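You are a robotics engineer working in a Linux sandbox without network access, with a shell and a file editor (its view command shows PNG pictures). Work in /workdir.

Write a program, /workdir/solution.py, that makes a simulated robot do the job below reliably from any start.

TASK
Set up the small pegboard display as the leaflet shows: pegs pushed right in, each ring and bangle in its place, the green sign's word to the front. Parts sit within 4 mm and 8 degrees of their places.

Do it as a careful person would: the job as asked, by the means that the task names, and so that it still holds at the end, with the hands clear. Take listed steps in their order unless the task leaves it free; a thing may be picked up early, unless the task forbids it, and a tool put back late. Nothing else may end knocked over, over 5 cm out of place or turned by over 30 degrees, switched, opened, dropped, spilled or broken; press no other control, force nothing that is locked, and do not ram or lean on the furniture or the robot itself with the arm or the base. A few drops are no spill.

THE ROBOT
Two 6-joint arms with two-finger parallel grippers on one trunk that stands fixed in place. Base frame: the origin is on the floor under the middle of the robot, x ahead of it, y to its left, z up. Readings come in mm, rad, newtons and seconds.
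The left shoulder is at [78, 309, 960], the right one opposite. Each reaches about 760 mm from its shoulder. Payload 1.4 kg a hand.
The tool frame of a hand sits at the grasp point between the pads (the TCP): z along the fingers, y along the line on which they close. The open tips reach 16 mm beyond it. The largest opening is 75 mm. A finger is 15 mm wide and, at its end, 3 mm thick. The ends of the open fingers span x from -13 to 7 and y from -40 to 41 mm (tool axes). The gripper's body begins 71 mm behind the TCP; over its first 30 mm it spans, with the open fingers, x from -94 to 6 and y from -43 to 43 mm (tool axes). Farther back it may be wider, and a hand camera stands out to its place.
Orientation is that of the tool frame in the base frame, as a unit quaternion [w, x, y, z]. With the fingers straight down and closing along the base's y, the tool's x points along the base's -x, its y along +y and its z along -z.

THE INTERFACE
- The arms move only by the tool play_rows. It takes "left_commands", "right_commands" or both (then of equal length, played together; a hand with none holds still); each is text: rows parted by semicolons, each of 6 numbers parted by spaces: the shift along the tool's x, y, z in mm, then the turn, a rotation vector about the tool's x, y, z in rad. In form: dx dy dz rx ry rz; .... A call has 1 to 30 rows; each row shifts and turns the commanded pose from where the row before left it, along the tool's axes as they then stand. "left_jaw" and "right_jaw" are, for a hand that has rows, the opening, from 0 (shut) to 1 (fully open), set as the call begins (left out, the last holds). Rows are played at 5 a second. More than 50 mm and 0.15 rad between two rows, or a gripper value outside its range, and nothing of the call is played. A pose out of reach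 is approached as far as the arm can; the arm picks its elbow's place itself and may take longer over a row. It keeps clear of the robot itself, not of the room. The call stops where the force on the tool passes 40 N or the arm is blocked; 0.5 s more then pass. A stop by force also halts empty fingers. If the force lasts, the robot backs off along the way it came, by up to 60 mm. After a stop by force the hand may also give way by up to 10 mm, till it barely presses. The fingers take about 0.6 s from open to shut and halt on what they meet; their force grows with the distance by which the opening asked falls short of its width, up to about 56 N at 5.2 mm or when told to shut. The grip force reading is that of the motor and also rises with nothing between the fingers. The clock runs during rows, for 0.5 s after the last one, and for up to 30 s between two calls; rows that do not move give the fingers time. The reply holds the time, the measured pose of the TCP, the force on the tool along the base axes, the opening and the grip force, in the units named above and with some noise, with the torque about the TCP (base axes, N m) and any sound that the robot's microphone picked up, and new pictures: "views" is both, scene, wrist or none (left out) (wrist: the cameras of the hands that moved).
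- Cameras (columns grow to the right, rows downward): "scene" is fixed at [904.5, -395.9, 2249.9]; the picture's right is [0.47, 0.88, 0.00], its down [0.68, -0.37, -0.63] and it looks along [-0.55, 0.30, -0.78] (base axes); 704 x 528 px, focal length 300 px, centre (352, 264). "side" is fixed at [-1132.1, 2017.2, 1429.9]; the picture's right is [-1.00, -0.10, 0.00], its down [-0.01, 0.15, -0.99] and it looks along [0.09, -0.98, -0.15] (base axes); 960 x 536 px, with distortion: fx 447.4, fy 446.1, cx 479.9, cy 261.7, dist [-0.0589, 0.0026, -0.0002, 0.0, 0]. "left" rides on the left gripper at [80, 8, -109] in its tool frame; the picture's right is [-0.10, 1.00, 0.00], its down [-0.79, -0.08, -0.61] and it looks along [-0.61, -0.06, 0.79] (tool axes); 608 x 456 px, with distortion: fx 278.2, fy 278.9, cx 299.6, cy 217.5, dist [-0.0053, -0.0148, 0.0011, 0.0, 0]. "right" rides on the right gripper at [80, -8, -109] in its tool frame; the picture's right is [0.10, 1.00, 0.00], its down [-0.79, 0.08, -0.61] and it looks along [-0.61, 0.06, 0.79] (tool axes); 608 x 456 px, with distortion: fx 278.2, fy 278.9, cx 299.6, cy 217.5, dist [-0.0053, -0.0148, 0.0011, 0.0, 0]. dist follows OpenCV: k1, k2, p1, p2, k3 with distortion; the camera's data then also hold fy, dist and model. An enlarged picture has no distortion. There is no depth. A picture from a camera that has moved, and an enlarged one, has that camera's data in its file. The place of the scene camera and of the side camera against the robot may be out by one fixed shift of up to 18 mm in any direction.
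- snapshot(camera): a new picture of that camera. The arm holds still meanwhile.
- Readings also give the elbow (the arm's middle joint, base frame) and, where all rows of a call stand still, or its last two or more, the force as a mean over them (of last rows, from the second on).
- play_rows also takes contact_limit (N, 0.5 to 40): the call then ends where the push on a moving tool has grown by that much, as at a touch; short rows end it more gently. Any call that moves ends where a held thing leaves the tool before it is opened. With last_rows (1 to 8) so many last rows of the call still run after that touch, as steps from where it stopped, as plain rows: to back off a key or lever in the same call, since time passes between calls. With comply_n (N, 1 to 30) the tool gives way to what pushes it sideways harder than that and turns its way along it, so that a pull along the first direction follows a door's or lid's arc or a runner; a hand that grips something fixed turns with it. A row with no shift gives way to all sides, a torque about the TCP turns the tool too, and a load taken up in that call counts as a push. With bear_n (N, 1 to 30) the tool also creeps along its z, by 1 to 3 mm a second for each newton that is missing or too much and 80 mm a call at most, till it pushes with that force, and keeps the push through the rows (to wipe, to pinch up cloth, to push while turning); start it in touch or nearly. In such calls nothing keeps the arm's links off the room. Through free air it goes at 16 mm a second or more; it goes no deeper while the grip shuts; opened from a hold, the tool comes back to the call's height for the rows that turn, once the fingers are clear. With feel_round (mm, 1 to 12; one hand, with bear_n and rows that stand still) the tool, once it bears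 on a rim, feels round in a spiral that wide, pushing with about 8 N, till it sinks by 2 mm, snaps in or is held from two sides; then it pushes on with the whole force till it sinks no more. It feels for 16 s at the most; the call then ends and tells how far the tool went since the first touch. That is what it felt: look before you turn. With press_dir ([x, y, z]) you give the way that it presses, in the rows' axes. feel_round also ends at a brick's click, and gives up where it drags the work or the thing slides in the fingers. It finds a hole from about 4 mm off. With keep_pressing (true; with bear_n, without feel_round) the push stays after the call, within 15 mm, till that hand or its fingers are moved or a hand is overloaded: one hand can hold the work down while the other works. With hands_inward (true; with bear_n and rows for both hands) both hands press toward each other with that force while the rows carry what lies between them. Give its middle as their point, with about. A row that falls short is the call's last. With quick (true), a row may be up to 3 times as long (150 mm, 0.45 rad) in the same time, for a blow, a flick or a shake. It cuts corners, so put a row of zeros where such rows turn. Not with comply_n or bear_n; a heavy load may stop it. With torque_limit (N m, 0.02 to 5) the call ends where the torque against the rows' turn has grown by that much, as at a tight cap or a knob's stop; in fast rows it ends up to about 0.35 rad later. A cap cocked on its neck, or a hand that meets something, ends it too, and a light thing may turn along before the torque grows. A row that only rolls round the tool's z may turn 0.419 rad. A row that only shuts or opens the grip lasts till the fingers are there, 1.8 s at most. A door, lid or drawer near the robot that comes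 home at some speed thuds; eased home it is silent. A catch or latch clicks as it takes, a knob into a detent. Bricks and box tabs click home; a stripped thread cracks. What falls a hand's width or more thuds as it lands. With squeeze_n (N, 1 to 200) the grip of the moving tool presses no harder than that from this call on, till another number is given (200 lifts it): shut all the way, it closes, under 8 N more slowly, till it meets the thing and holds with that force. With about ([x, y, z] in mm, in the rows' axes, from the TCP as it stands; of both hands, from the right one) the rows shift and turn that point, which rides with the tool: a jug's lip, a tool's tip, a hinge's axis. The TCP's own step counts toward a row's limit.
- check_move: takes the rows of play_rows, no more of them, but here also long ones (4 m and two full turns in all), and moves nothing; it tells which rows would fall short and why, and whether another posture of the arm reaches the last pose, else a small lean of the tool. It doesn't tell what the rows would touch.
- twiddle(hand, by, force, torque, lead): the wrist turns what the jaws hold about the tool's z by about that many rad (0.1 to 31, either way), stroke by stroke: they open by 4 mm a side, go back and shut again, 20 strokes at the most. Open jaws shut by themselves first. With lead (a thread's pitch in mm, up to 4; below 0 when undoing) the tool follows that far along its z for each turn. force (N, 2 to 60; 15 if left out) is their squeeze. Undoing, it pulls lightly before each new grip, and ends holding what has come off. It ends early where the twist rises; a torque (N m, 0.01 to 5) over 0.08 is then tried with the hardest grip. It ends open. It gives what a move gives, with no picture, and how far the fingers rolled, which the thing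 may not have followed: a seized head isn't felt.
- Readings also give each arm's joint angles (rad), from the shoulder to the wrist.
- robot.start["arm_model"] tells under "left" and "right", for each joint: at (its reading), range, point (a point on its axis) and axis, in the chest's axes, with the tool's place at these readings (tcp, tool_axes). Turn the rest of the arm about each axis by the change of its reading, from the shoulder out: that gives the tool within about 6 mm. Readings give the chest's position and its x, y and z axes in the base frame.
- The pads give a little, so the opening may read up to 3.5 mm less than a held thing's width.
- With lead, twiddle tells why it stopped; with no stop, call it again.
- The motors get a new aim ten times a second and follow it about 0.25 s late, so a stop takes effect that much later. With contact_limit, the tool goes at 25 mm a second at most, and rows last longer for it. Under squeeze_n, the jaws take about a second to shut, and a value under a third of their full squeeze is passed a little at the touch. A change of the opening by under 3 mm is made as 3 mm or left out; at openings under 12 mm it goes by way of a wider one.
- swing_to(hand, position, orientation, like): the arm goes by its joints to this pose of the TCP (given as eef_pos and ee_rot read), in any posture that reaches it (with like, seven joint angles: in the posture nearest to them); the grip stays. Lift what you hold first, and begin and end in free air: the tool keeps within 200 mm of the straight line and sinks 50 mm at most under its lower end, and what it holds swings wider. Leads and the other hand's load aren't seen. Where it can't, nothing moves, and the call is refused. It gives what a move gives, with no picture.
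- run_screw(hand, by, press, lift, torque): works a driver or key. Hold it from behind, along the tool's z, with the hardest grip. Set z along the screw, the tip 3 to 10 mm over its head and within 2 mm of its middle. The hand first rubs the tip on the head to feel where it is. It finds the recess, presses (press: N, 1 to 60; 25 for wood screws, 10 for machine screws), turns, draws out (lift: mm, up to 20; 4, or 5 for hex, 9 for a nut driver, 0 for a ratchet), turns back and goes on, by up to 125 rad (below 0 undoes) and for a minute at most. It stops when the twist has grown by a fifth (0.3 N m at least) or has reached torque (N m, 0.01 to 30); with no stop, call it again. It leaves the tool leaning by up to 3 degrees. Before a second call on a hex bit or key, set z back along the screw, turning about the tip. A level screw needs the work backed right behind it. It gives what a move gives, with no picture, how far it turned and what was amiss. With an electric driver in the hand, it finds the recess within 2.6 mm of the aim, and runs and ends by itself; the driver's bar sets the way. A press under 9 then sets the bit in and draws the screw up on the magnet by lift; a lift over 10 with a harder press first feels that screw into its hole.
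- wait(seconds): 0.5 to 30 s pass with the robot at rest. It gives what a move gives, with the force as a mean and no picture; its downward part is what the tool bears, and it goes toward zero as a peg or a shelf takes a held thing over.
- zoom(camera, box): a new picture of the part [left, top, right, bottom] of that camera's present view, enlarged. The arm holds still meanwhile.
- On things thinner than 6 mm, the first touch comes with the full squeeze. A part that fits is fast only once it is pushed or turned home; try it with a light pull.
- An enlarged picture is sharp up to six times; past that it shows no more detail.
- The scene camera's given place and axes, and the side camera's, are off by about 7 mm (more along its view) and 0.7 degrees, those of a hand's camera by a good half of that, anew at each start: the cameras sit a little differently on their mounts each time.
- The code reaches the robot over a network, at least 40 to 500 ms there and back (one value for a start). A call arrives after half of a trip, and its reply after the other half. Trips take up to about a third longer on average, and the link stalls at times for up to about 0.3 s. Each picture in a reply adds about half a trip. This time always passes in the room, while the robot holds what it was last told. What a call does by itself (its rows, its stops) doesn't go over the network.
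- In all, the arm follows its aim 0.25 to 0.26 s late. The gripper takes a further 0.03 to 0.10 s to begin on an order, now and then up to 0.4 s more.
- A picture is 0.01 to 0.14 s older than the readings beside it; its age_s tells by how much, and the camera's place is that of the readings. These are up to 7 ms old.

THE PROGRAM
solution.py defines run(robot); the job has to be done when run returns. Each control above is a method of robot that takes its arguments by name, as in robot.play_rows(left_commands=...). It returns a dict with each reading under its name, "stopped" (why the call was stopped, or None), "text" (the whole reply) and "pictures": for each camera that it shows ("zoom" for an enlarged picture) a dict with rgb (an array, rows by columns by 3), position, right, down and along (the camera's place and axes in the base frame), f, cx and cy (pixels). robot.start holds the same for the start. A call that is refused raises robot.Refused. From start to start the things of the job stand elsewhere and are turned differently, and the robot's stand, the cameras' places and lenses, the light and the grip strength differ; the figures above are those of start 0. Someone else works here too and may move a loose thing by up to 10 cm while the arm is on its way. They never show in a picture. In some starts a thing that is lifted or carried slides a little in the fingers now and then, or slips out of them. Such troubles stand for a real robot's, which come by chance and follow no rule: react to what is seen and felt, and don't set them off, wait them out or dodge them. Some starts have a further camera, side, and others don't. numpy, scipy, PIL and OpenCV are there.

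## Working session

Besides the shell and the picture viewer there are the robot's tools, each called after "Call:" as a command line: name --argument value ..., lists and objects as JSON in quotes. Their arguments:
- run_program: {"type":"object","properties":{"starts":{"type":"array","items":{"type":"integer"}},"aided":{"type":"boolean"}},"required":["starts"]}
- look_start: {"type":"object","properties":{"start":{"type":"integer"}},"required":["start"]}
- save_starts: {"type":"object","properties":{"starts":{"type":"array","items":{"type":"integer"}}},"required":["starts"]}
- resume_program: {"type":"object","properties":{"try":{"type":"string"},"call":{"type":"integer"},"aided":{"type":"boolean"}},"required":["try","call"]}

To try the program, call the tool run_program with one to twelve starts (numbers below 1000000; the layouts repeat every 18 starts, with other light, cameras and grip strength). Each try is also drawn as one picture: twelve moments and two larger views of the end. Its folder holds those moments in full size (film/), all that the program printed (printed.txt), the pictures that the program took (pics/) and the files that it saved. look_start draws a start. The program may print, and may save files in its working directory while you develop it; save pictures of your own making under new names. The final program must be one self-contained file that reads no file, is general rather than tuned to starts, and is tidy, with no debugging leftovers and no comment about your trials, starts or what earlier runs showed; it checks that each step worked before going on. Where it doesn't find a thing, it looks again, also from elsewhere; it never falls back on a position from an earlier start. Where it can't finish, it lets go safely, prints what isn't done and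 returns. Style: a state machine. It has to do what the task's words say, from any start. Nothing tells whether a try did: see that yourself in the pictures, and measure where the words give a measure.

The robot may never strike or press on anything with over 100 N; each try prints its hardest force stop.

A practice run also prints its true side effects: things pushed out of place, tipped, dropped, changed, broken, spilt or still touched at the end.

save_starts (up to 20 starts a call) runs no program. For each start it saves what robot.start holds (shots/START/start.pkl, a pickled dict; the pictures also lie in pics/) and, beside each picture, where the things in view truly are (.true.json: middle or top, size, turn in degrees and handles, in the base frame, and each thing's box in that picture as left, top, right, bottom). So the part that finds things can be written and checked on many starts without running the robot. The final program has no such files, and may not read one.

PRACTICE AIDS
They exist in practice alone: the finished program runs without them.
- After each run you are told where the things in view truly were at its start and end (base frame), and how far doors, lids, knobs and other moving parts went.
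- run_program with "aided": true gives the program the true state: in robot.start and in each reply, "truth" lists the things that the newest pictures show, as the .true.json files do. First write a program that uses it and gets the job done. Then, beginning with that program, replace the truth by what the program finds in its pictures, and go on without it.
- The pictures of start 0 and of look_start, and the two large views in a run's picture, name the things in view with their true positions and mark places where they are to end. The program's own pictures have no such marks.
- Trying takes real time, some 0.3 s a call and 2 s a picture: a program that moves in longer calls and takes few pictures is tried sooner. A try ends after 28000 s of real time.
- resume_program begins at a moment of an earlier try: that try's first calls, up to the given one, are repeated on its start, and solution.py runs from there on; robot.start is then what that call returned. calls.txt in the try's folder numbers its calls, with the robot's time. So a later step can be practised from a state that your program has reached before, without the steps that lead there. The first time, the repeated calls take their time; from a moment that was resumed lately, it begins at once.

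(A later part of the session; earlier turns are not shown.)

Call:
run_program --starts '[172,190,170,174,179,158,159,160]' --aided true

```text
start 172: the program ran to its end; ended at 1137 s after 582 calls; force stops 0; side effects: none; picture: runs/080_start172/film.png
truly, at the start (base frame, mm): display foot middle [660.0, -60.0, 757.0], turned 95.0 degrees; small pegboard middle [541.0, 263.0, 865.0], turned -12.0 degrees; display peg middle [519.0, 75.0, 759.0], turned -127.0 degrees; display peg middle [496.0, 45.0, 759.0], turned -127.0 degrees; display peg middle [474.0, 16.0, 759.0], turned -127.0 degrees; display peg middle [453.0, -13.0, 759.0], turned -127.0 degrees; display peg middle [431.0, -42.0, 759.0], turned -127.0 degrees; display peg middle [410.0, -71.0, 759.0], turned -127.0 degrees; ring shelf middle [440.0, 164.0, 748.0], turned -3.0 degrees; ring cone middle [765.0, -252.0, 764.0], turned 91.0 degrees; wide band ring middle [545.0, -156.0, 744.0], turned -100.0 degrees; ring cone middle [478.0, -143.0, 764.0], turned -27.0 degrees; resin bangle middle [527.0, -333.0, 748.0], turned -94.0 degrees; resin bangle middle [410.0, -238.0, 748.0], turned -109.0 degrees; resin bangle middle [419.0, -345.0, 748.0], turned -85.0 degrees; resin bangle middle [525.0, -234.0, 748.0], turned -85.0 degrees
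truly, at the end (base frame, mm): display foot middle [504.0, -222.0, 757.0], turned -138.0 degrees; small pegboard middle [541.0, 263.0, 865.0], turned -12.0 degrees; display peg middle [560.0, 125.0, 759.0], turned -129.0 degrees; display peg middle [538.0, 98.0, 759.0], turned -129.0 degrees; display peg middle [515.0, 70.0, 759.0], turned -129.0 degrees; display peg middle [492.0, 40.0, 759.0], turned -129.0 degrees; display peg middle [470.0, 12.0, 759.0], turned -129.0 degrees; display peg middle [449.0, -16.0, 759.0], turned 51.0 degrees; ring shelf middle [440.0, 164.0, 748.0], turned -3.0 degrees; ring cone middle [453.0, -103.0, 764.0], turned 150.0 degrees; ring cone middle [606.0, 66.0, 764.0], turned 3.0 degrees; wide band ring middle [711.0, -288.0, 744.0], turned 58.0 degrees; resin bangle middle [658.0, -342.0, 748.0], turned -75.0 degrees; resin bangle middle [385.0, 64.0, 748.0], turned -96.0 degrees; resin bangle middle [396.0, -144.0, 748.0], turned -53.0 degrees; resin bangle middle [600.0, 384.0, 748.0], turned -54.0 degrees
place: the ring does not come down to its place
pick: the peg is not where it was
pick: the right arm was held up on its way
pick: the right arm was held up on its way
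slide: the right arm was held up on its way
slide: the right arm was held up on its way
slide: the right arm was held up on its way
pick: the right arm was held up on its way
pick: the right arm was held up on its way

start 190: the program ran to its end; ended at 4318 s after 2887 calls; force stops 0; side effects: none; picture: runs/080_start190/film.png
truly, at the start (base frame, mm): display foot middle [660.0, -60.0, 757.0], turned 95.0 degrees; small pegboard middle [541.0, 263.0, 865.0], turned -12.0 degrees; display peg middle [519.0, 75.0, 759.0], turned -127.0 degrees; display peg middle [496.0, 45.0, 759.0], turned -127.0 degrees; display peg middle [474.0, 16.0, 759.0], turned -127.0 degrees; display peg middle [453.0, -13.0, 759.0], turned -127.0 degrees; display peg middle [431.0, -42.0, 759.0], turned -127.0 degrees; display peg middle [410.0, -71.0, 759.0], turned -127.0 degrees; ring shelf middle [440.0, 164.0, 748.0], turned -3.0 degrees; ring cone middle [765.0, -252.0, 764.0], turned 91.0 degrees; wide band ring middle [545.0, -156.0, 744.0], turned -100.0 degrees; ring cone middle [478.0, -143.0, 764.0], turned -27.0 degrees; resin bangle middle [527.0, -333.0, 748.0], turned -94.0 degrees; resin bangle middle [410.0, -238.0, 748.0], turned -109.0 degrees; resin bangle middle [419.0, -345.0, 748.0], turned -85.0 degrees; resin bangle middle [525.0, -234.0, 748.0], turned -85.0 degrees
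truly, at the end (base frame, mm): display foot middle [504.0, -247.0, 757.0], turned -132.0 degrees; small pegboard middle [509.0, -252.0, 864.0], turned -132.0 degrees; display peg middle [545.0, -164.0, 809.0], turned 48.0 degrees; display peg middle [485.0, -231.0, 809.0], turned 49.0 degrees; display peg middle [426.0, -298.0, 855.0], turned -121.0 degrees; display peg middle [543.0, -163.0, 944.0], turned -115.0 degrees; display peg middle [485.0, -230.0, 945.0], turned 48.0 degrees; display peg middle [425.0, -297.0, 945.0], turned 47.0 degrees; ring shelf middle [510.0, -194.0, 817.0], turned -131.0 degrees; ring cone middle [485.0, -220.0, 845.0], turned 157.0 degrees; wide band ring middle [531.0, -167.0, 855.0], turned -103.0 degrees; ring cone middle [532.0, -167.0, 846.0], turned -61.0 degrees; wide band ring middle [484.0, -219.0, 855.0], turned 63.0 degrees; resin bangle middle [388.0, 149.0, 748.0], turned 10.0 degrees; resin bangle middle [540.0, -162.0, 920.0], turned -87.0 degrees; resin bangle middle [481.0, -229.0, 920.0], turned 55.0 degrees
place: a peg does not find its hole
pick: the left arm was held up
pick: no hand can take the pink
pick: no hand can take the pink
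pick: the right arm was held up
place: the right arm does not reach
not done: the purple is not in its place
not done: the sign is not in its place

start 170: the program ran to its end; ended at 2454 s after 1439 calls; force stops 0; side effects: none; picture: runs/080_start170/film.png
truly, at the start (base frame, mm): display foot middle [494.0, 85.0, 757.0], turned -93.0 degrees; small pegboard middle [356.0, 362.0, 866.0], turned -5.0 degrees; display peg middle [305.0, 160.0, 759.0], turned -72.0 degrees; display peg middle [317.0, 124.0, 759.0], turned -72.0 degrees; display peg middle [329.0, 90.0, 759.0], turned -72.0 degrees; display peg middle [340.0, 55.0, 759.0], turned -72.0 degrees; display peg middle [351.0, 21.0, 759.0], turned -72.0 degrees; display peg middle [363.0, -13.0, 759.0], turned -72.0 degrees; ring shelf middle [312.0, 242.0, 748.0], turned -12.0 degrees; ring cone middle [610.0, 55.0, 764.0], turned -52.0 degrees; wide band ring middle [570.0, -138.0, 744.0], turned -96.0 degrees; ring cone middle [594.0, -12.0, 764.0], turned -1.0 degrees; wide band ring middle [482.0, -111.0, 744.0], turned 74.0 degrees; resin bangle middle [360.0, -230.0, 748.0], turned -83.0 degrees; resin bangle middle [264.0, -113.0, 748.0], turned -82.0 degrees; resin bangle middle [243.0, -214.0, 748.0], turned -97.0 degrees
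truly, at the end (base frame, mm): display foot middle [513.0, 98.0, 757.0], turned -56.0 degrees; small pegboard middle [518.0, 102.0, 864.0], turned -56.0 degrees; display peg middle [442.0, 159.0, 809.0], turned 124.0 degrees; display peg middle [493.0, 85.0, 809.0], turned 125.0 degrees; display peg middle [543.0, 10.0, 854.0], turned 108.0 degrees; display peg middle [441.0, 158.0, 945.0], turned -55.0 degrees; display peg middle [491.0, 85.0, 945.0], turned 121.0 degrees; display peg middle [542.0, 10.0, 945.0], turned 123.0 degrees; ring shelf middle [465.0, 120.0, 817.0], turned -56.0 degrees; ring cone middle [445.0, 150.0, 846.0], turned 1.0 degrees; wide band ring middle [485.0, 90.0, 856.0], turned 136.0 degrees; ring cone middle [486.0, 90.0, 846.0], turned -135.0 degrees; wide band ring middle [445.0, 149.0, 856.0], turned -52.0 degrees; resin bangle middle [539.0, 10.0, 830.0], turned -52.0 degrees; resin bangle middle [438.0, 158.0, 920.0], turned -57.0 degrees; resin bangle middle [487.0, 84.0, 920.0], turned -51.0 degrees
pick: the left arm was held up

start 174: the program ran to its end; ended at 2674 s after 1696 calls; force stops 0; side effects: none; picture: runs/080_start174/film.png
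truly, at the start (base frame, mm): display foot middle [670.0, 26.0, 757.0], turned 89.0 degrees; small pegboard middle [516.0, 324.0, 865.0], turned -8.0 degrees; display peg middle [347.0, 87.0, 759.0], turned -84.0 degrees; display peg middle [351.0, 49.0, 759.0], turned -84.0 degrees; display peg middle [355.0, 14.0, 759.0], turned -84.0 degrees; display peg middle [358.0, -22.0, 759.0], turned -84.0 degrees; display peg middle [362.0, -58.0, 759.0], turned -84.0 degrees; display peg middle [365.0, -94.0, 759.0], turned -84.0 degrees; ring shelf middle [325.0, 212.0, 748.0], turned -88.0 degrees; ring cone middle [567.0, -84.0, 764.0], turned -142.0 degrees; wide band ring middle [575.0, -160.0, 744.0], turned -100.0 degrees; ring cone middle [507.0, 18.0, 764.0], turned 157.0 degrees; wide band ring middle [664.0, -198.0, 744.0], turned -122.0 degrees; resin bangle middle [465.0, -290.0, 748.0], turned -90.0 degrees; resin bangle middle [346.0, -184.0, 748.0], turned -96.0 degrees; resin bangle middle [350.0, -294.0, 748.0], turned -86.0 degrees
truly, at the end (base frame, mm): display foot middle [549.0, 105.0, 757.0], turned -54.0 degrees; small pegboard middle [554.0, 110.0, 864.0], turned -54.0 degrees; display peg middle [476.0, 164.0, 810.0], turned -39.0 degrees; display peg middle [530.0, 91.0, 809.0], turned 126.0 degrees; display peg middle [583.0, 19.0, 855.0], turned 126.0 degrees; display peg middle [475.0, 163.0, 944.0], turned -69.0 degrees; display peg middle [529.0, 90.0, 945.0], turned -66.0 degrees; display peg middle [582.0, 18.0, 945.0], turned 130.0 degrees; ring shelf middle [500.0, 126.0, 818.0], turned -54.0 degrees; ring cone middle [520.0, 97.0, 846.0], turned 110.0 degrees; ring cone middle [479.0, 155.0, 846.0], turned 172.0 degrees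; wide band ring middle [520.0, 96.0, 856.0], turned 74.0 degrees; resin bangle middle [579.0, 18.0, 830.0], turned -53.0 degrees; resin bangle middle [471.0, 162.0, 920.0], turned -55.0 degrees; resin bangle middle [527.0, 87.0, 920.0], turned 130.0 degrees; resin bangle middle [580.0, 15.0, 920.0], turned -48.0 degrees
pick: the left arm was held up
the cone is off by 3.1 mm and 10 degrees

start 179: the program ran to its end; ended at 2276 s after 1505 calls; force stops 0; side effects: none; picture: runs/080_start179/film.png
truly, at the start (base frame, mm): display foot middle [674.0, -109.0, 757.0], turned -72.0 degrees; small pegboard middle [643.0, 222.0, 865.0], turned -9.0 degrees; display peg middle [445.0, -5.0, 759.0], turned -105.0 degrees; display peg middle [436.0, -42.0, 759.0], turned -105.0 degrees; display peg middle [427.0, -77.0, 759.0], turned -105.0 degrees; display peg middle [418.0, -112.0, 759.0], turned -105.0 degrees; display peg middle [408.0, -147.0, 759.0], turned -105.0 degrees; display peg middle [399.0, -182.0, 759.0], turned -105.0 degrees; ring shelf middle [424.0, 141.0, 748.0], turned 9.0 degrees; ring cone middle [513.0, -134.0, 764.0], turned -80.0 degrees; wide band ring middle [654.0, -309.0, 744.0], turned -120.0 degrees; ring cone middle [744.0, -327.0, 764.0], turned 175.0 degrees; wide band ring middle [699.0, -384.0, 744.0], turned -150.0 degrees; resin bangle middle [522.0, -394.0, 748.0], turned -97.0 degrees; resin bangle middle [411.0, -272.0, 748.0], turned -71.0 degrees; resin bangle middle [402.0, -394.0, 748.0], turned -87.0 degrees
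truly, at the end (base frame, mm): display foot middle [561.0, 27.0, 757.0], turned -62.0 degrees; small pegboard middle [567.0, 29.0, 864.0], turned -62.0 degrees; display peg middle [497.0, 94.0, 809.0], turned 118.0 degrees; display peg middle [539.0, 15.0, 809.0], turned 112.0 degrees; display peg middle [582.0, -65.0, 855.0], turned -47.0 degrees; display peg middle [496.0, 93.0, 944.0], turned 123.0 degrees; display peg middle [538.0, 14.0, 944.0], turned 119.0 degrees; display peg middle [581.0, -65.0, 945.0], turned -60.0 degrees; ring shelf middle [515.0, 53.0, 817.0], turned -62.0 degrees; ring cone middle [498.0, 86.0, 846.0], turned 174.0 degrees; wide band ring middle [497.0, 85.0, 856.0], turned 178.0 degrees; ring cone middle [531.0, 22.0, 846.0], turned -21.0 degrees; wide band ring middle [530.0, 22.0, 856.0], turned 29.0 degrees; resin bangle middle [579.0, -67.0, 830.0], turned -62.0 degrees; resin bangle middle [493.0, 92.0, 920.0], turned -65.0 degrees; resin bangle middle [536.0, 11.0, 920.0], turned -39.0 degrees
the peg is off by 4.4 mm and 3 degrees
the pink is off by 3.0 mm and 2 degrees

start 158: the program ran to its end; ended at 2454 s after 1420 calls; force stops 0; side effects: none; picture: runs/080_start158/film.png
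truly, at the start (base frame, mm): display foot middle [528.0, 126.0, 757.0], turned -93.0 degrees; small pegboard middle [484.0, 414.0, 865.0], turned -18.0 degrees; display peg middle [346.0, 200.0, 759.0], turned -99.0 degrees; display peg middle [340.0, 162.0, 759.0], turned -98.0 degrees; display peg middle [335.0, 126.0, 759.0], turned -98.0 degrees; display peg middle [329.0, 91.0, 759.0], turned -99.0 degrees; display peg middle [324.0, 55.0, 759.0], turned -99.0 degrees; display peg middle [319.0, 19.0, 759.0], turned -99.0 degrees; ring shelf middle [318.0, 287.0, 748.0], turned 3.0 degrees; ring cone middle [406.0, 16.0, 764.0], turned -32.0 degrees; wide band ring middle [502.0, -98.0, 744.0], turned 166.0 degrees; ring cone middle [661.0, 150.0, 764.0], turned -120.0 degrees; wide band ring middle [595.0, -137.0, 744.0], turned -63.0 degrees; resin bangle middle [415.0, -190.0, 748.0], turned -90.0 degrees; resin bangle middle [312.0, -89.0, 748.0], turned -77.0 degrees; resin bangle middle [295.0, -198.0, 748.0], turned 105.0 degrees
truly, at the end (base frame, mm): display foot middle [555.0, 63.0, 757.0], turned -56.0 degrees; small pegboard middle [560.0, 67.0, 864.0], turned -56.0 degrees; display peg middle [484.0, 124.0, 809.0], turned 142.0 degrees; display peg middle [534.0, 50.0, 809.0], turned -59.0 degrees; display peg middle [584.0, -24.0, 855.0], turned -62.0 degrees; display peg middle [483.0, 123.0, 945.0], turned -56.0 degrees; display peg middle [533.0, 49.0, 945.0], turned -58.0 degrees; display peg middle [583.0, -25.0, 945.0], turned -61.0 degrees; ring shelf middle [506.0, 85.0, 817.0], turned -57.0 degrees; wide band ring middle [485.0, 115.0, 856.0], turned -175.0 degrees; wide band ring middle [525.0, 55.0, 856.0], turned -40.0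 degrees; resin bangle middle [580.0, -25.0, 830.0], turned -46.0 degrees; resin bangle middle [481.0, 120.0, 920.0], turned -54.0 degrees; resin bangle middle [529.0, 49.0, 920.0], turned 125.0 degrees; resin bangle middle [581.0, -28.0, 920.0], turned -51.0 degrees; header sign middle [558.0, 67.0, 990.0], turned -56.0 degrees

start 159: the program ran to its end; ended at 2261 s after 1500 calls; force stops 0; side effects: none; picture: runs/080_start159/film.png
truly, at the start (base frame, mm): display foot middle [552.0, -13.0, 757.0], turned -86.0 degrees; small pegboard middle [453.0, 301.0, 865.0], turned 5.0 degrees; display peg middle [335.0, 97.0, 759.0], turned -106.0 degrees; display peg middle [325.0, 60.0, 759.0], turned -106.0 degrees; display peg middle [315.0, 25.0, 759.0], turned -106.0 degrees; display peg middle [305.0, -10.0, 759.0], turned -106.0 degrees; display peg middle [296.0, -44.0, 759.0], turned -106.0 degrees; display peg middle [286.0, -79.0, 759.0], turned -106.0 degrees; ring shelf middle [273.0, 216.0, 748.0], turned -5.0 degrees; ring cone middle [514.0, -235.0, 764.0], turned -78.0 degrees; wide band ring middle [456.0, -198.0, 744.0], turned -88.0 degrees; ring cone middle [429.0, 93.0, 764.0], turned -33.0 degrees; wide band ring middle [519.0, -312.0, 744.0], turned -146.0 degrees; resin bangle middle [369.0, -282.0, 748.0], turned -77.0 degrees; resin bangle middle [246.0, -168.0, 748.0], turned -85.0 degrees; resin bangle middle [248.0, -290.0, 748.0], turned -86.0 degrees
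truly, at the end (base frame, mm): display foot middle [536.0, 9.0, 757.0], turned -75.0 degrees; small pegboard middle [543.0, 12.0, 864.0], turned -75.0 degrees; display peg middle [489.0, 90.0, 809.0], turned -80.0 degrees; display peg middle [513.0, 4.0, 809.0], turned 87.0 degrees; display peg middle [537.0, -83.0, 855.0], turned 109.0 degrees; display peg middle [488.0, 89.0, 944.0], turned -78.0 degrees; display peg middle [512.0, 3.0, 944.0], turned 107.0 degrees; display peg middle [536.0, -84.0, 944.0], turned 105.0 degrees; ring shelf middle [497.0, 46.0, 817.0], turned -75.0 degrees; ring cone middle [505.0, 12.0, 846.0], turned 161.0 degrees; wide band ring middle [487.0, 83.0, 856.0], turned 165.0 degrees; ring cone middle [488.0, 83.0, 846.0], turned -19.0 degrees; wide band ring middle [504.0, 12.0, 856.0], turned 100.0 degrees; resin bangle middle [534.0, -83.0, 830.0], turned -73.0 degrees; resin bangle middle [484.0, 87.0, 920.0], turned 120.0 degrees; resin bangle middle [509.0, 2.0, 920.0], turned -66.0 degrees
the pink is off by 5.5 mm and 4 degrees
the pink is off by 3.8 mm and 4 degrees
the purple is off by 3.0 mm and 2 degrees

start 160: the program ran to its end; ended at 2391 s after 1581 calls; force stops 0; side effects: none; picture: runs/080_start160/film.png
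truly, at the start (base frame, mm): display foot middle [652.0, 99.0, 757.0], turned -95.0 degrees; small pegboard middle [476.0, 404.0, 865.0], turned -8.0 degrees; display peg middle [431.0, 205.0, 759.0], turned -116.0 degrees; display peg middle [414.0, 171.0, 759.0], turned -116.0 degrees; display peg middle [398.0, 138.0, 759.0], turned -116.0 degrees; display peg middle [382.0, 106.0, 759.0], turned -116.0 degrees; display peg middle [366.0, 74.0, 759.0], turned -116.0 degrees; display peg middle [350.0, 42.0, 759.0], turned -116.0 degrees; ring shelf middle [455.0, 299.0, 748.0], turned 2.0 degrees; ring cone middle [538.0, 141.0, 764.0], turned 85.0 degrees; wide band ring middle [591.0, -129.0, 744.0], turned -6.0 degrees; ring cone middle [679.0, -101.0, 764.0], turned -72.0 degrees; wide band ring middle [617.0, -209.0, 744.0], turned -73.0 degrees; resin bangle middle [462.0, -171.0, 748.0], turned -90.0 degrees; resin bangle middle [356.0, -77.0, 748.0], turned -70.0 degrees; resin bangle middle [368.0, -195.0, 748.0], turned -97.0 degrees
truly, at the end (base frame, mm): display foot middle [584.0, 137.0, 757.0], turned -69.0 degrees; small pegboard middle [591.0, 139.0, 864.0], turned -69.0 degrees; display peg middle [529.0, 212.0, 809.0], turned -86.0 degrees; display peg middle [562.0, 129.0, 809.0], turned -70.0 degrees; display peg middle [595.0, 44.0, 855.0], turned -66.0 degrees; display peg middle [528.0, 212.0, 945.0], turned -74.0 degrees; display peg middle [561.0, 127.0, 944.0], turned -68.0 degrees; display peg middle [594.0, 43.0, 945.0], turned 114.0 degrees; ring shelf middle [542.0, 169.0, 817.0], turned 111.0 degrees; ring cone middle [530.0, 201.0, 846.0], turned 77.0 degrees; wide band ring middle [530.0, 201.0, 856.0], turned -160.0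 degrees; ring cone middle [555.0, 134.0, 846.0], turned 154.0 degrees; wide band ring middle [555.0, 134.0, 856.0], turned 124.0 degrees; resin bangle middle [591.0, 44.0, 830.0], turned -65.0 degrees; resin bangle middle [525.0, 212.0, 920.0], turned -71.0 degrees; resin bangle middle [559.0, 124.0, 920.0], turned -78.0 degrees
place: the sign does not come down to its place
```

```bash
cd /workdir; grep -E "^\[[0-9]+\] (PICK|SLIDE|SEARCH)|foot \[|TROUB|  ! |FAILED" runs/080_start172/log.txt | cut -c1-210 | tail -60
```

```text
[76] foot [ 660.58  -50.65 -174.18]
[76] PICK orange 390s
[110] PICK teal 459s
[144] PICK pink 515s
[182] PICK pink 562s
[220] PICK purple 615s
[259] PICK cone 656s
[296] PICK ring 718s
[352]   TROUBLE the ring does not come down to its place ['place', 'lower']
[379] PICK peg 841s
[384]   sight peg  FAILED sup 0.00/0.34 n 73 d [-3.7  0.8  0. ] [  0.  -0. -16.] err [ 94.4 337.9  -0.5]
[384]   sight peg  FAILED sup 0.00/0.33 n 90 d [12.8  0.8  0.1] [ -0.  -0. -12.] err [110.9 337.7  -0.4]
[384]   TROUBLE the peg is not where it was ['pick', 'approach']
[385] SEARCH peg 852s
[395] PICK ring 868s
[398]   TROUBLE the right arm was held up on its way ['pick', 'approach', 'travel', 'go']
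[398] PICK ring 882s
[400]   TROUBLE the right arm was held up on its way ['pick', 'approach', 'travel', 'go']
[400] SLIDE board 894s
[433]   foot [ 671.14  -86.69 -151.68] goal [ 516.   -225.65  -44.  ]
[433] SLIDE board 923s
[435]   TROUBLE the right arm was held up on its way ['slide', 'approach', 'travel', 'park', 'go']
[435]   foot [ 671.14  -86.69 -151.68] goal [ 516.   -225.65  -44.  ]
[435] SLIDE board 935s
[462]   foot [ 670.32  -88.76 -131.82] goal [ 524.   -221.69  -44.  ]
[462] SLIDE board 963s
[465]   TROUBLE the right arm was held up on its way ['slide', 'approach', 'travel', 'go']
[465]   foot [ 670.32  -88.76 -131.82] goal [ 524.   -221.69  -44.  ]
[465] SLIDE board 979s
[467]   TROUBLE the right arm was held up on its way ['slide', 'approach', 'travel', 'go']
[467]   foot [ 670.32  -88.76 -131.82] goal [ 516.   -223.76  -44.  ]
[467] SLIDE board 995s
[496]   foot [666.08 -86.96 -74.87] goal [ 516.   -223.76  -44.  ]
[496] SLIDE board 1032s
[529]   sight foot  FAILED sup 0.28/0.27 n 252 d [-3.5  2.8 -0.1] [-0.1  0.4  0.9] err [ 7.5 -5.1 -0.1]
[529]   foot [ 507.93 -213.78  -47.04] goal [ 516.   -223.76  -44.  ]
[529] PICK cone 1084s
[574] PICK board 1149s
[577]   TROUBLE the right arm was held up on its way ['pick', 'approach', 'watcher', 'go']
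[577] PICK board 1169s
[582]   TROUBLE the right arm was held up on its way ['pick', 'approach', 'watcher', 'go']
```

View /workdir/runs/080_start172/film.png

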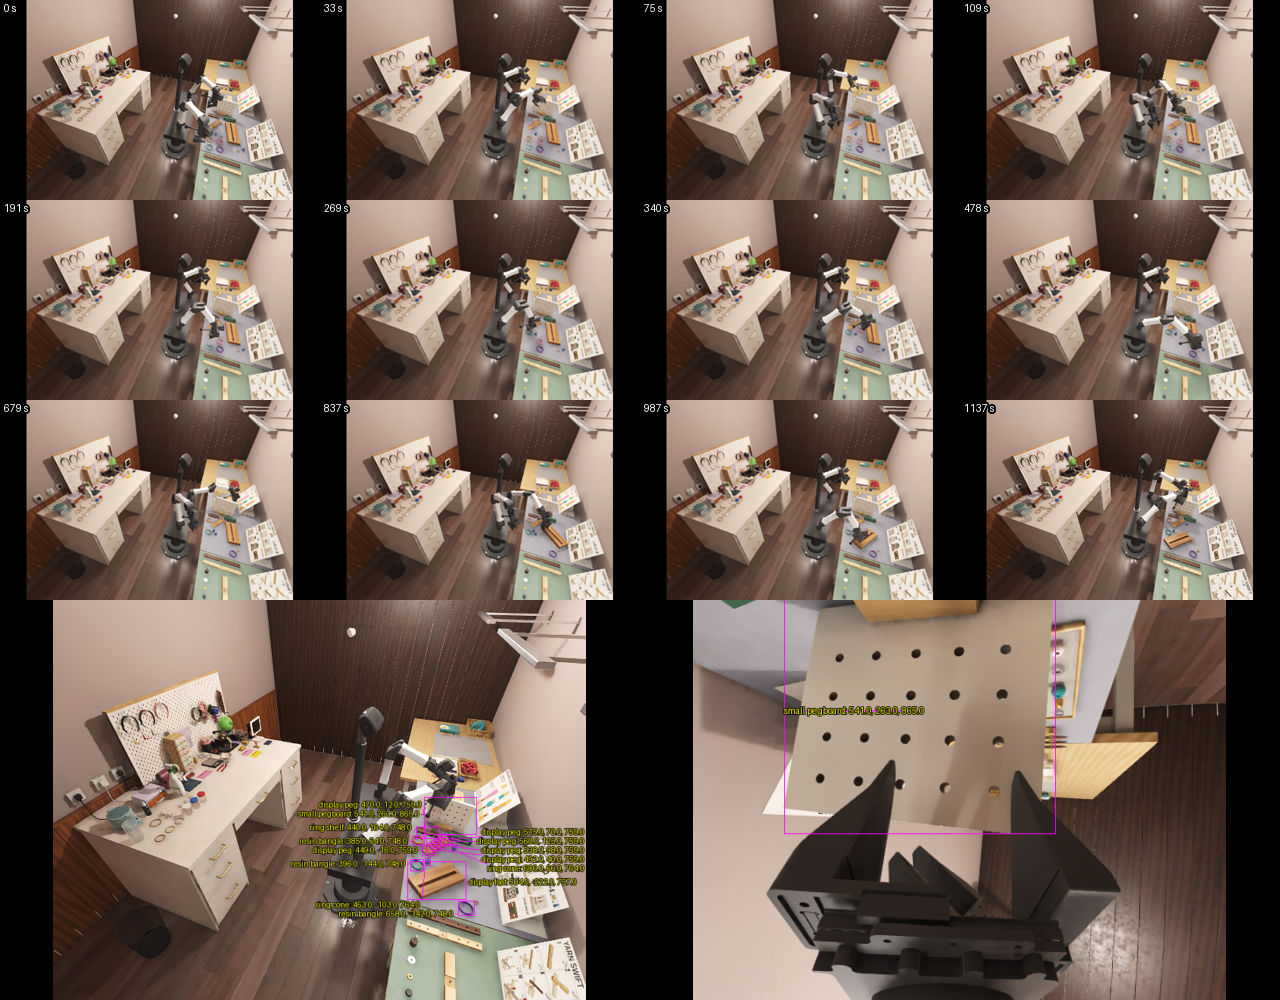

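```bash
cd /workdir && awk -F'[][]' '$2>=296 && $2<=400' runs/080_start172/log.txt | cut -c1-170; sed -n 276,606p dev/core.py
```

```text
[296]   sight cone   sup 0.99/0.98 n 87 d [ 0.  -0.2  0.2] [ 0.2 -0.2  0. ] err [ 0.5 -0.1  0.2]
[296] CHOOSE cone 718s
[296] PREPARE cone 718s
[296] PICK ring 718s
[300]   sight ring   sup 0.99/0.99 n 136 d [1.4 1.2 0.1] [-0.2 -0.4  0.1] err [0.4 1.1 0.3]
[303]   sight ring   sup 0.92/0.93 n 135 d [ 0.2 -0.4  0.2] [-0.  -0.6 -0.1] err [0.6 0.7 0.5]
[310]   settle 0.68 in 6
[311]   grip right 21.2
[313]   by right 7
[313] CARRY ring 742s
[315]   sight ring held  sup 0.96/0.97 n 75 d [ 0.1  0.3 -0.3] [-0.2 -0.3  0.1] err [0.8 0.6 0. ]
[315] PLACE ring 749s
[318]   sight ring held  sup 0.96/0.96 n 73 d [ 0.3 -0.1 -0.4] [ 0.   0.3 -0. ] err [-0.1  0.   0.4]
[321]   sight ring held  sup 0.84/0.99 n 73 d [ 0.3 -0.  -0.4] [-0.1  0.1  0. ] err [-0.7  0.   1. ]
[325]   settle 6.83 in 4
[327]   sight ring held  sup 0.83/0.99 n 72 d [ 0.  0. -0.] [-0.  -0.1  0. ] err [ 0.1 -0.5  0.5]
[331]   settle 7.53 in 4
[333]   sight ring held  sup 0.79/0.99 n 72 d [ 0.2 -0.  -0.2] [-0.1 -0.4  0. ] err [-0.8 -1.   0.4]
[337]   settle 8.07 in 4
[342]   settle 13.84 in 4
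[352]   settle 3.62 in 10
[352]   TROUBLE the ring does not come down to its place ['place', 'lower']
[352] RECOVER ring 803s
[355] CARRY ring 807s
[357]   sight ring held  sup 0.91/0.92 n 86 d [-2.7  0.3  0.6] [ -2.4 -24.6   0.4] err [ 0.9  2.4 -0.5]
[357] PLACE ring 814s
[360]   sight ring held  sup 0.88/0.88 n 84 d [-0.3  0.   0.5] [-0.9 -0.7 -0. ] err [ 0.8  1.6 -1.9]
[363]   sight ring held  sup 0.87/0.89 n 85 d [-0.   0.   0.1] [-0.1 -0.1 -0. ] err [ 0.8  1.4 -2. ]
[365]   settle 0.88 in 2
[367]   sight ring held  sup 0.88/0.87 n 85 d [-0.  0. -0.] [ 0.   0.1 -0. ] err [ 1.   1.1 -2.1]
[370]   settle 0.70 in 2
[373]   settle 1.11 in 3
[379]   sight ring   sup 0.96/0.95 n 152 d [-0.6 -1.3 -0.7] [ 0.2 -0.1 -0. ] err [ 0.6  1.1 -0.2]
[379] CHOOSE ring 840s
[379] PREPARE ring 840s
[379] PICK peg 841s
[384]   sight peg  FAILED sup 0.00/0.34 n 73 d [-3.7  0.8  0. ] [  0.  -0. -16.] err [ 94.4 337.9  -0.5]
[384]   sight peg  FAILED sup 0.00/0.33 n 90 d [12.8  0.8  0.1] [ -0.  -0. -12.] err [110.9 337.7  -0.4]
[384]   TROUBLE the peg is not where it was ['pick', 'approach']
[384] RECOVER peg 851s
[385] SEARCH peg 852s
[395] CHOOSE peg 868s
[395] PREPARE peg 868s
[395] PICK ring 868s
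[398]   TROUBLE the right arm was held up on its way ['pick', 'approach', 'travel', 'go']
[398] RECOVER ring 882s
[398] CHOOSE ring 882s
[398] PREPARE ring 882s
[398] PICK ring 882s
[400]   TROUBLE the right arm was held up on its way ['pick', 'approach', 'travel', 'go']
[400] RECOVER ring 893s
[400] CHOOSE ring 893s
[400] PREPARE ring 893s
[400] SLIDE board 894s

BAND = np.array([3.0, 12.5, 6.0, 11.0, 7.5, 5.5]) / 1000
STIFFNESS = np.array([80.0, 80.0, 80.0, 10.0, 10.0, 10.0])
SWEEP = np.array([1.0, 1.0, 1.0, 0.7, 0.5, 0.3])


class Arm:
    """One arm. Poses given to it and taken from it are true ones: readings plus the calibrated errors."""

    def __init__(self, robot, name):
        self.robot, self.name = robot, name
        self.sign = 1 if name == "left" else -1
        self.base = self.stand = shift(60.0, 300.0 * self.sign, round(robot.start["chest position"][2]))
        self.offset, self.play, self.flex = np.zeros(6), np.zeros(6), np.zeros(6)
        self.bias, self.way = np.zeros(6), np.zeros(6)
        self.other, self.read, self.grey = None, None, np.zeros(3)
        self.load, self.forces, self.routes, self.synchronous = np.zeros((0, 4)), {}, 0, True
        self.update(robot.start)
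        self.command = forward(self.stand, self.read)
        picture = robot.start["pictures"][name]
        self.mount = inv(self.command) @ camera_pose(picture)

    def update(self, reply):
        q = np.array(reply[self.name + "_joint angles"])[JOINTS]
        if self.name == "left":
            q = q * [-1, 1, 1, 1, -1, -1] + [0, 0, 0, 0, np.pi, 0]
        w, x, y, z = reply[self.name + "_ee_rot"]
        T = forward(self.stand, q)
        miss = np.r_[reply[self.name + "_eef_pos"] - T[:3, 3],
                     log(Rotation.from_quat([x, y, z, w]).as_matrix() @ T[:3, :3].T)]
        weight = np.array([10, 10, 10, 1500, 1500, 1500.0])
        rows = np.vstack([jacobian(self.stand, q) * weight[:, None], np.eye(6) * 2500])
        q = q + np.linalg.lstsq(rows, np.r_[miss * weight, np.zeros(6)], rcond=None)[0]
        if self.read is not None:
            self.way = np.clip(self.way + (q - self.read) / 0.003, -1, 1)
        self.read = q
        self.gap = reply[self.name + "_finger_gap"]
        self.force = np.array(reply.get(self.name + "_mean force", reply[self.name + "_force"]))

    def effort(self, q):
        """Joint torques (N m) for the forces that the tool is to exert: (point of the tool, force) by name."""
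        points, axes, T = chain(self.base, q)
        torque = np.zeros(np.shape(q))
        for point, force in self.forces.values():
            torque += (np.cross((T[..., :3, :3] @ point + T[..., :3, 3])[..., None, :] - points, force) * axes).sum(-1)
        return torque / 1000

    def strain(self, q, way, effort=None):
        """The side of its backlash that each joint lies on, and the torque on it."""
        torque = gravity(self.base, q) - (self.effort(q) if effort is None else effort)
        return np.clip(torque / [0.1, 0.1, 0.1, 0.03, 0.03, 0.03] - way, -1, 1), torque

    def error(self, q, way, effort=None):
        side, torque = self.strain(q, way, effort)
        return self.offset + self.play * side + self.flex * torque

    def aim(self, read):
        """The command under which the joints stay at these readings."""
        return read + self.bias + self.effort(read) / STIFFNESS

    @property
    def lag(self):
        """How far the command lies beyond what holds the joints where they are."""
        return inverse(self.stand, self.command) - self.aim(self.read)

    @property
    def q(self):
        return self.read + self.error(self.read, self.way)

    @property
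    def pose(self):
        return forward(self.base, self.q)

    def to_read(self, q, way=0.0):
        return q - self.error(q, way)

    def solve(self, T):
        return inverse(self.base, T)

    def room(self, q):
        """How far true joint angles q are from the limits, which hold for the readings."""
        return slack(self.to_read(q))

    def clearances(self, q, solids, gap=None, load=None):
        """Distances (mm) of the arm and what it holds from the table, the trunk, its own shoulder and each solid."""
        balls = hand_balls(self.gap if gap is None else gap)
        centres, radii = arm_balls(self.base, q, np.vstack([balls, self.load if load is None else load]))
        table, others = (centres[..., 2] - radii).min(-1) - TABLE + 3, distances(centres, radii, solids)
        centres, radii = arm_balls(self.stand, self.to_read(q), balls)
        own = np.linalg.norm(centres[..., 10:, None, :] - centres[..., None, :2, :], axis=-1) - radii[10:, None] - radii[:2]
        robot = [table, least_distance(centres[..., 4:, :], radii[4:] + 14 * (radii[4:] > 35), TRUNK), own.min((-1, -2))]
        return np.concatenate([np.stack(robot, -1), others], -1)

    def clearance(self, q, solids, gap=None, load=None):
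        return self.clearances(q, solids, gap, load).min(-1)

    def apart(self, q, gap=None, load=None, other=None):
        """Least distance from the other arm."""
        load = self.load if load is None else load
        mine, r = arm_balls(self.base, q, np.vstack([hand_balls(self.gap if gap is None else gap), load]))
        o = self.other
        theirs, s = arm_balls(o.base, o.q if other is None else other, np.vstack([hand_balls(o.gap), o.load]))
        square = (mine ** 2).sum(-1)[..., None] + (theirs ** 2).sum(-1) - 2 * mine @ theirs.T
        return (np.sqrt(np.maximum(square, 0)) - r[:, None] - s).min((-1, -2))

    def route(self, goal, solids, margin=18.0, upright=None):
        """A free way through joint space to the goal, as a list of corners."""
        start = self.q

        def free(q):
            return np.c_[self.clearances(q, solids), self.apart(q) - 15]

        ends = np.array([start, goal])
        near = free(ends) - 2
        if upright is not None:
            least_upright = min(0.9, (forward(self.base, ends)[:, 2, :3] @ upright).min() - 0.05)

        def advance(a, b):
            """The farthest free point on the straight way from a to b."""
            line = np.linspace(a, b, int(np.abs(b - a).max() / 0.025) + 2)
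            for first in range(1, len(line), 24):
                q = line[first:first + 24]
                need = np.minimum(margin, (near + 60 * np.abs(q[:, None] - ends).max(-1, keepdims=True)).min(1))
                barred = np.any(free(q) < need, 1)
                if upright is not None:
                    barred |= forward(self.base, q)[:, 2, :3] @ upright < least_upright
                if barred.any():
                    return line[max(first + barred.argmax() - 3, 0)]
            return b

        def grow(tree, aim):
            way = min(tree, key=lambda w: np.linalg.norm((w[-1] - aim) * SWEEP))
            tree.append(way + [advance(way[-1], aim)])
            return tree[-1]

        def shortened(way):
            """Leaves out the corners that are not needed."""
            if len(way) < 3:
                return way
            k = next(k for k in range(len(way) - 1, 0, -1) if k == 1 or advance(way[0], way[k]) is way[k])
            return way[:1] + shortened(way[k:])

        if advance(start, goal) is goal:
            return [goal]
        random = np.random.default_rng(self.routes)
        trees, self.routes = [[[start]], [[goal]]], self.routes + 1
        for spread in np.geomspace(0.15, 1.0, 24):
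            vias = start + (goal - start) * random.uniform(0, 1, (60, 1)) + random.normal(0, spread, (60, 6))
            shifted = np.tile(forward(self.base, ends), (30, 1, 1))
            shifted[:, :3, 3] += random.normal((-50, 0, 120), 150, (60, 3)) * (spread + 0.15)
            vias = random.permutation(np.vstack([vias, self.solve(shifted)]))
            vias = vias[(self.room(vias) > 0.05) & (free(vias).min(1) > margin + 2)]
            for k, via in enumerate(vias[:30]):
                out = grow(trees[k % 2], via)
                back = grow(trees[1 - k % 2], out[-1])
                if back[-1] is out[-1]:
                    way = (out + back[-2::-1])[::1 - 2 * (k % 2)]
                    halves = [q for a, b in zip(way, way[1:]) for q in (a, (a + b) / 2)]
                    return shortened(halves + [goal])[1:]
            margin = max(margin - 0.5, 10.0)
        raise Trouble("no free way for the %s arm" % self.name)

    def rows(self, commands):
        """Text rows that take the commanded pose through the given commanded joint angles."""
        text, self.played = [], [self.command]
        for T in forward(self.stand, np.clip(commands, LOW + 0.004, HIGH - 0.004)):
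            step = inv(self.command) @ T
            row = np.r_[step[:3, 3].round(3), log(step[:3, :3]).round(6)]
            self.command = self.command @ pose(rot(row[3:]), row[:3])
            self.played.append(self.command)
            text.append(" ".join("%.6f" % v for v in row))
        return "; ".join(text)

    def spaced(self, commands, step, start=None):
        """Commanded joint angles, evenly spaced so that no row is longer than the step."""
        path = [inverse(self.stand, self.command) if start is None else start]
        for q in commands:
            path += list(np.linspace(path[-1], q, int(np.abs(q - path[-1]).max() / 0.01) + 2)[1:])
        path = np.array(path)
        T = forward(self.stand, path)
        travel = np.linalg.norm(np.diff(T[:, :3, 3], axis=0), axis=1) / step
        swing = np.linalg.norm(np.diff(T[:, :3, :3], axis=0), axis=(1, 2)) / np.sqrt(2) / 0.12
        length = np.r_[0, np.cumsum(np.maximum(np.maximum(travel, swing), np.abs(np.diff(path, axis=0)).max(1) / 0.15))]
        n = max(1, int(np.ceil(length[-1])))
        ticks = np.arange(1, n + 1, dtype=float)
        if n > 2:
            ticks = np.r_[0.4, ticks[:-1], n - 0.5, n - 0.15, n]
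        return np.stack([np.interp(ticks * length[-1] / n, length, path[:, j]) for j in range(6)], -1)

    def primed(self, commands, step):
        """Like spaced, but the first command, which takes up the slack of the joints, gets rows of its own."""
        return np.vstack([self.spaced(commands[:1], 20.0), self.spaced(commands, step, commands[0])])

    def send(self, commands, **options):
        """Plays commanded joint angles; tells whether all of them ran."""
        if "jaw" in options:
            options[self.name + "_jaw"] = float(np.clip(options.pop("jaw") / 75.0, 0, 1))
        for first in range(0, len(commands), 30):
            options[self.name + "_commands"] = self.rows(commands[first:first + 30])
            try:
                reply = self.robot.play_rows(**options)
            except self.robot.Refused as refusal:
                self.command = self.played[0]
                raise Trouble("the %s arm refuses: %s" % (self.name, refusal))
            if not self.take(reply):
                return False
        return True

    def take(self, reply):
        self.update(reply)
        self.other.update(reply)
        self.reply = reply
        if reply["stopped"] or "reach" in reply["text"]:
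            self.command, self.synchronous = forward(self.stand, self.read), False
            return False
        return True

    def synchronise(self):
        """After a stop the robot's commanded pose is known only roughly; this sets it to the one that is noted."""
        x, y, z, w = Rotation.from_matrix(self.command[:3, :3]).as_quat()
        try:
            reply = self.robot.swing_to(hand=self.name, position=self.command[:3, 3].tolist(), orientation=[w, x, y, z],
                                        like=self.reply[self.name + "_joint angles"])
        except self.robot.Refused:
            return
        self.synchronous = self.take(reply)

    def lead(self, path):
        """Commands for the start and the end of each step of a path: each joint is led in the way that it goes."""
        way, last, commands = self.way.copy(), self.q, []
        for q in path:
            way = np.clip(way + (q - last) / 0.003, -1, 1)
            commands += [self.aim(self.to_read(end, way)) + BAND * way for end in (last, q)]
            last = q
        return commands, way

    def follow(self, path, step=35.0, learn=0.5, **options):
        """Moves through true joint angles; tells whether it got to the end without a stop."""
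        dense = [self.q]
        for q in path:
            dense += list(np.linspace(dense[-1], q, int(np.abs(q - dense[-1]).max() / 0.03) + 2)[1:])
        commands, way = self.lead(dense[1:])
        before = self.read
        if not self.send(self.primed(commands, step), **options):
            return False
        sure = (np.abs(way) == 1) & (np.abs(self.read - before) > 0.01)
        self.bias += np.where(sure, learn * (self.lag - BAND * way), 0)
        self.way = np.where(sure, way, self.way)
        return True

    def line(self, goal, step=20.0, **options):
        """Moves the tool straight to a pose."""
        path = self.solve(np.array(between(self.pose, goal, 8.0, 0.05)))
        if self.room(path).min() < min(-0.02, self.room(self.q) - 0.02):
            raise Trouble("the %s arm does not reach" % self.name)
        return self.follow(path, step, **options)

    def go(self, goal, solids, step=40.0, **options):
        """Moves by a free way to a pose or to true joint angles."""
        goal = self.solve(goal) if np.ndim(goal) == 2 else np.asarray(goal, float)
        if self.room(goal) < -0.02:
            raise Trouble("the %s arm does not reach" % self.name)
        self.escape(solids)
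        if not self.follow(self.route(goal, solids, **options), step) or self.short_of(forward(self.base, goal)):
            raise Trouble("the %s arm was held up on its way" % self.name)
        if not self.synchronous and self.clearance(self.q, solids) > 15:
            self.synchronise()

    def short_of(self, goal):
        return np.linalg.norm(self.pose[:3, 3] - goal[:3, 3]) > 28

    def escape(self, solids):
        """Steps straight away from what the arm is touching or nearly touching."""
        for _ in range(4):
            T = self.pose
            ways = unit(np.array([UP, -T[:3, 2], UP - T[:3, 2], (-1, 0, 0), (-1, 0, 1), (0, 1, 1), (0, -1, 1), (1, 0, 1)]))
            q = self.solve(np.array([[moved(T, d * way) for d in (0, 5, 10, 16)] for way in ways]))
            free = np.minimum(self.clearance(q, solids), 12) - 100 * (self.room(q) < min(0, self.room(self.q)) - 0.01)
            k = int(free.sum(1).argmax())
            if free[k, 0] > 3 or free[k, -1] < free[k, 0] + 2 or not self.line(moved(T, 16 * ways[k]), 8.0):
                return

    def rest(self, rows=0, **options):
        """Takes the lead off all joints, so that friction holds the arm where it is, and waits for some rows."""
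        return self.send(list(self.spaced([self.aim(self.read)], 10.0)) + [self.aim(self.read)] * rows, **options)

    def settle(self, goal, point=(0, 0, 0), tolerance=0.7, lever=40.0, weights=None, tries=14):
        """Nudges single joints until a point of the tool is where the goal pose has it."""
        scale = np.diag([1, 1, 1, lever, lever, lever])
        if weights is not None:
            scale[:3, :3] = weights
        extra, misses = np.full(6, -0.002), []
        for _ in range(tries):
            T = self.pose
            here = apply(T, point)
            miss = scale @ np.r_[apply(goal, point) - here, log(goal[:3, :3] @ T[:3, :3].T)]
            misses.append(np.linalg.norm(miss))
            if misses[-1] < tolerance or (len(misses) > 4 and min(misses[-4:]) > max(0.8 * misses[-5], 2.0)):
                break
            rows = scale @ jacobian(self.base, self.q, here)
            choices = []
            for mask in SUBSETS:
                step = np.zeros(6)
                step[mask] = np.linalg.lstsq(rows[:, mask], miss, rcond=None)[0]
                noise = (0.0012 * np.linalg.norm(rows[:, mask])) ** 2
                choices.append((np.sum((miss - rows @ step) ** 2) + 0.5 * noise + 1e3 * step @ step, step))
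            step = min(choices, key=lambda c: c[0])[1]
            way, before = np.sign(step), self.read
            backlash = self.error(before, np.where(way == 0, self.way, way)) - self.error(before, self.way)
            commands = [self.aim(before + part - backlash) + way * (BAND + extra) for part in (0, step)]
            if not self.send(self.primed(commands, 10.0)):
                return np.inf
            went = (self.read - before) * way
            short = np.abs(step - backlash) - went
            extra += np.where(way != 0, np.clip(np.where(went < 0.0005, 0.002, 0.5 * short), -0.002, 0.003), 0)
            self.bias += np.where((way != 0) & (went > 0.001), 0.25 * (self.lag - BAND * way), 0)
        else:
            T = self.pose
            miss = scale @ np.r_[apply(goal, point) - apply(T, point), log(goal[:3, :3] @ T[:3, :3].T)]
        return np.linalg.norm(miss)

    def grip(self, gap, squeeze=200, rows=5):
        """Sets the fingers while the arm stands still."""
        self.rest(rows, jaw=gap, squeeze_n=squeeze)


SUBSETS = [np.array([bool(n >> j & 1) for j in range(6)]) for n in range(1, 64)]


def camera_pose(picture):
    axes = np.array([picture["right"], picture["down"], picture["along"]]).T
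```

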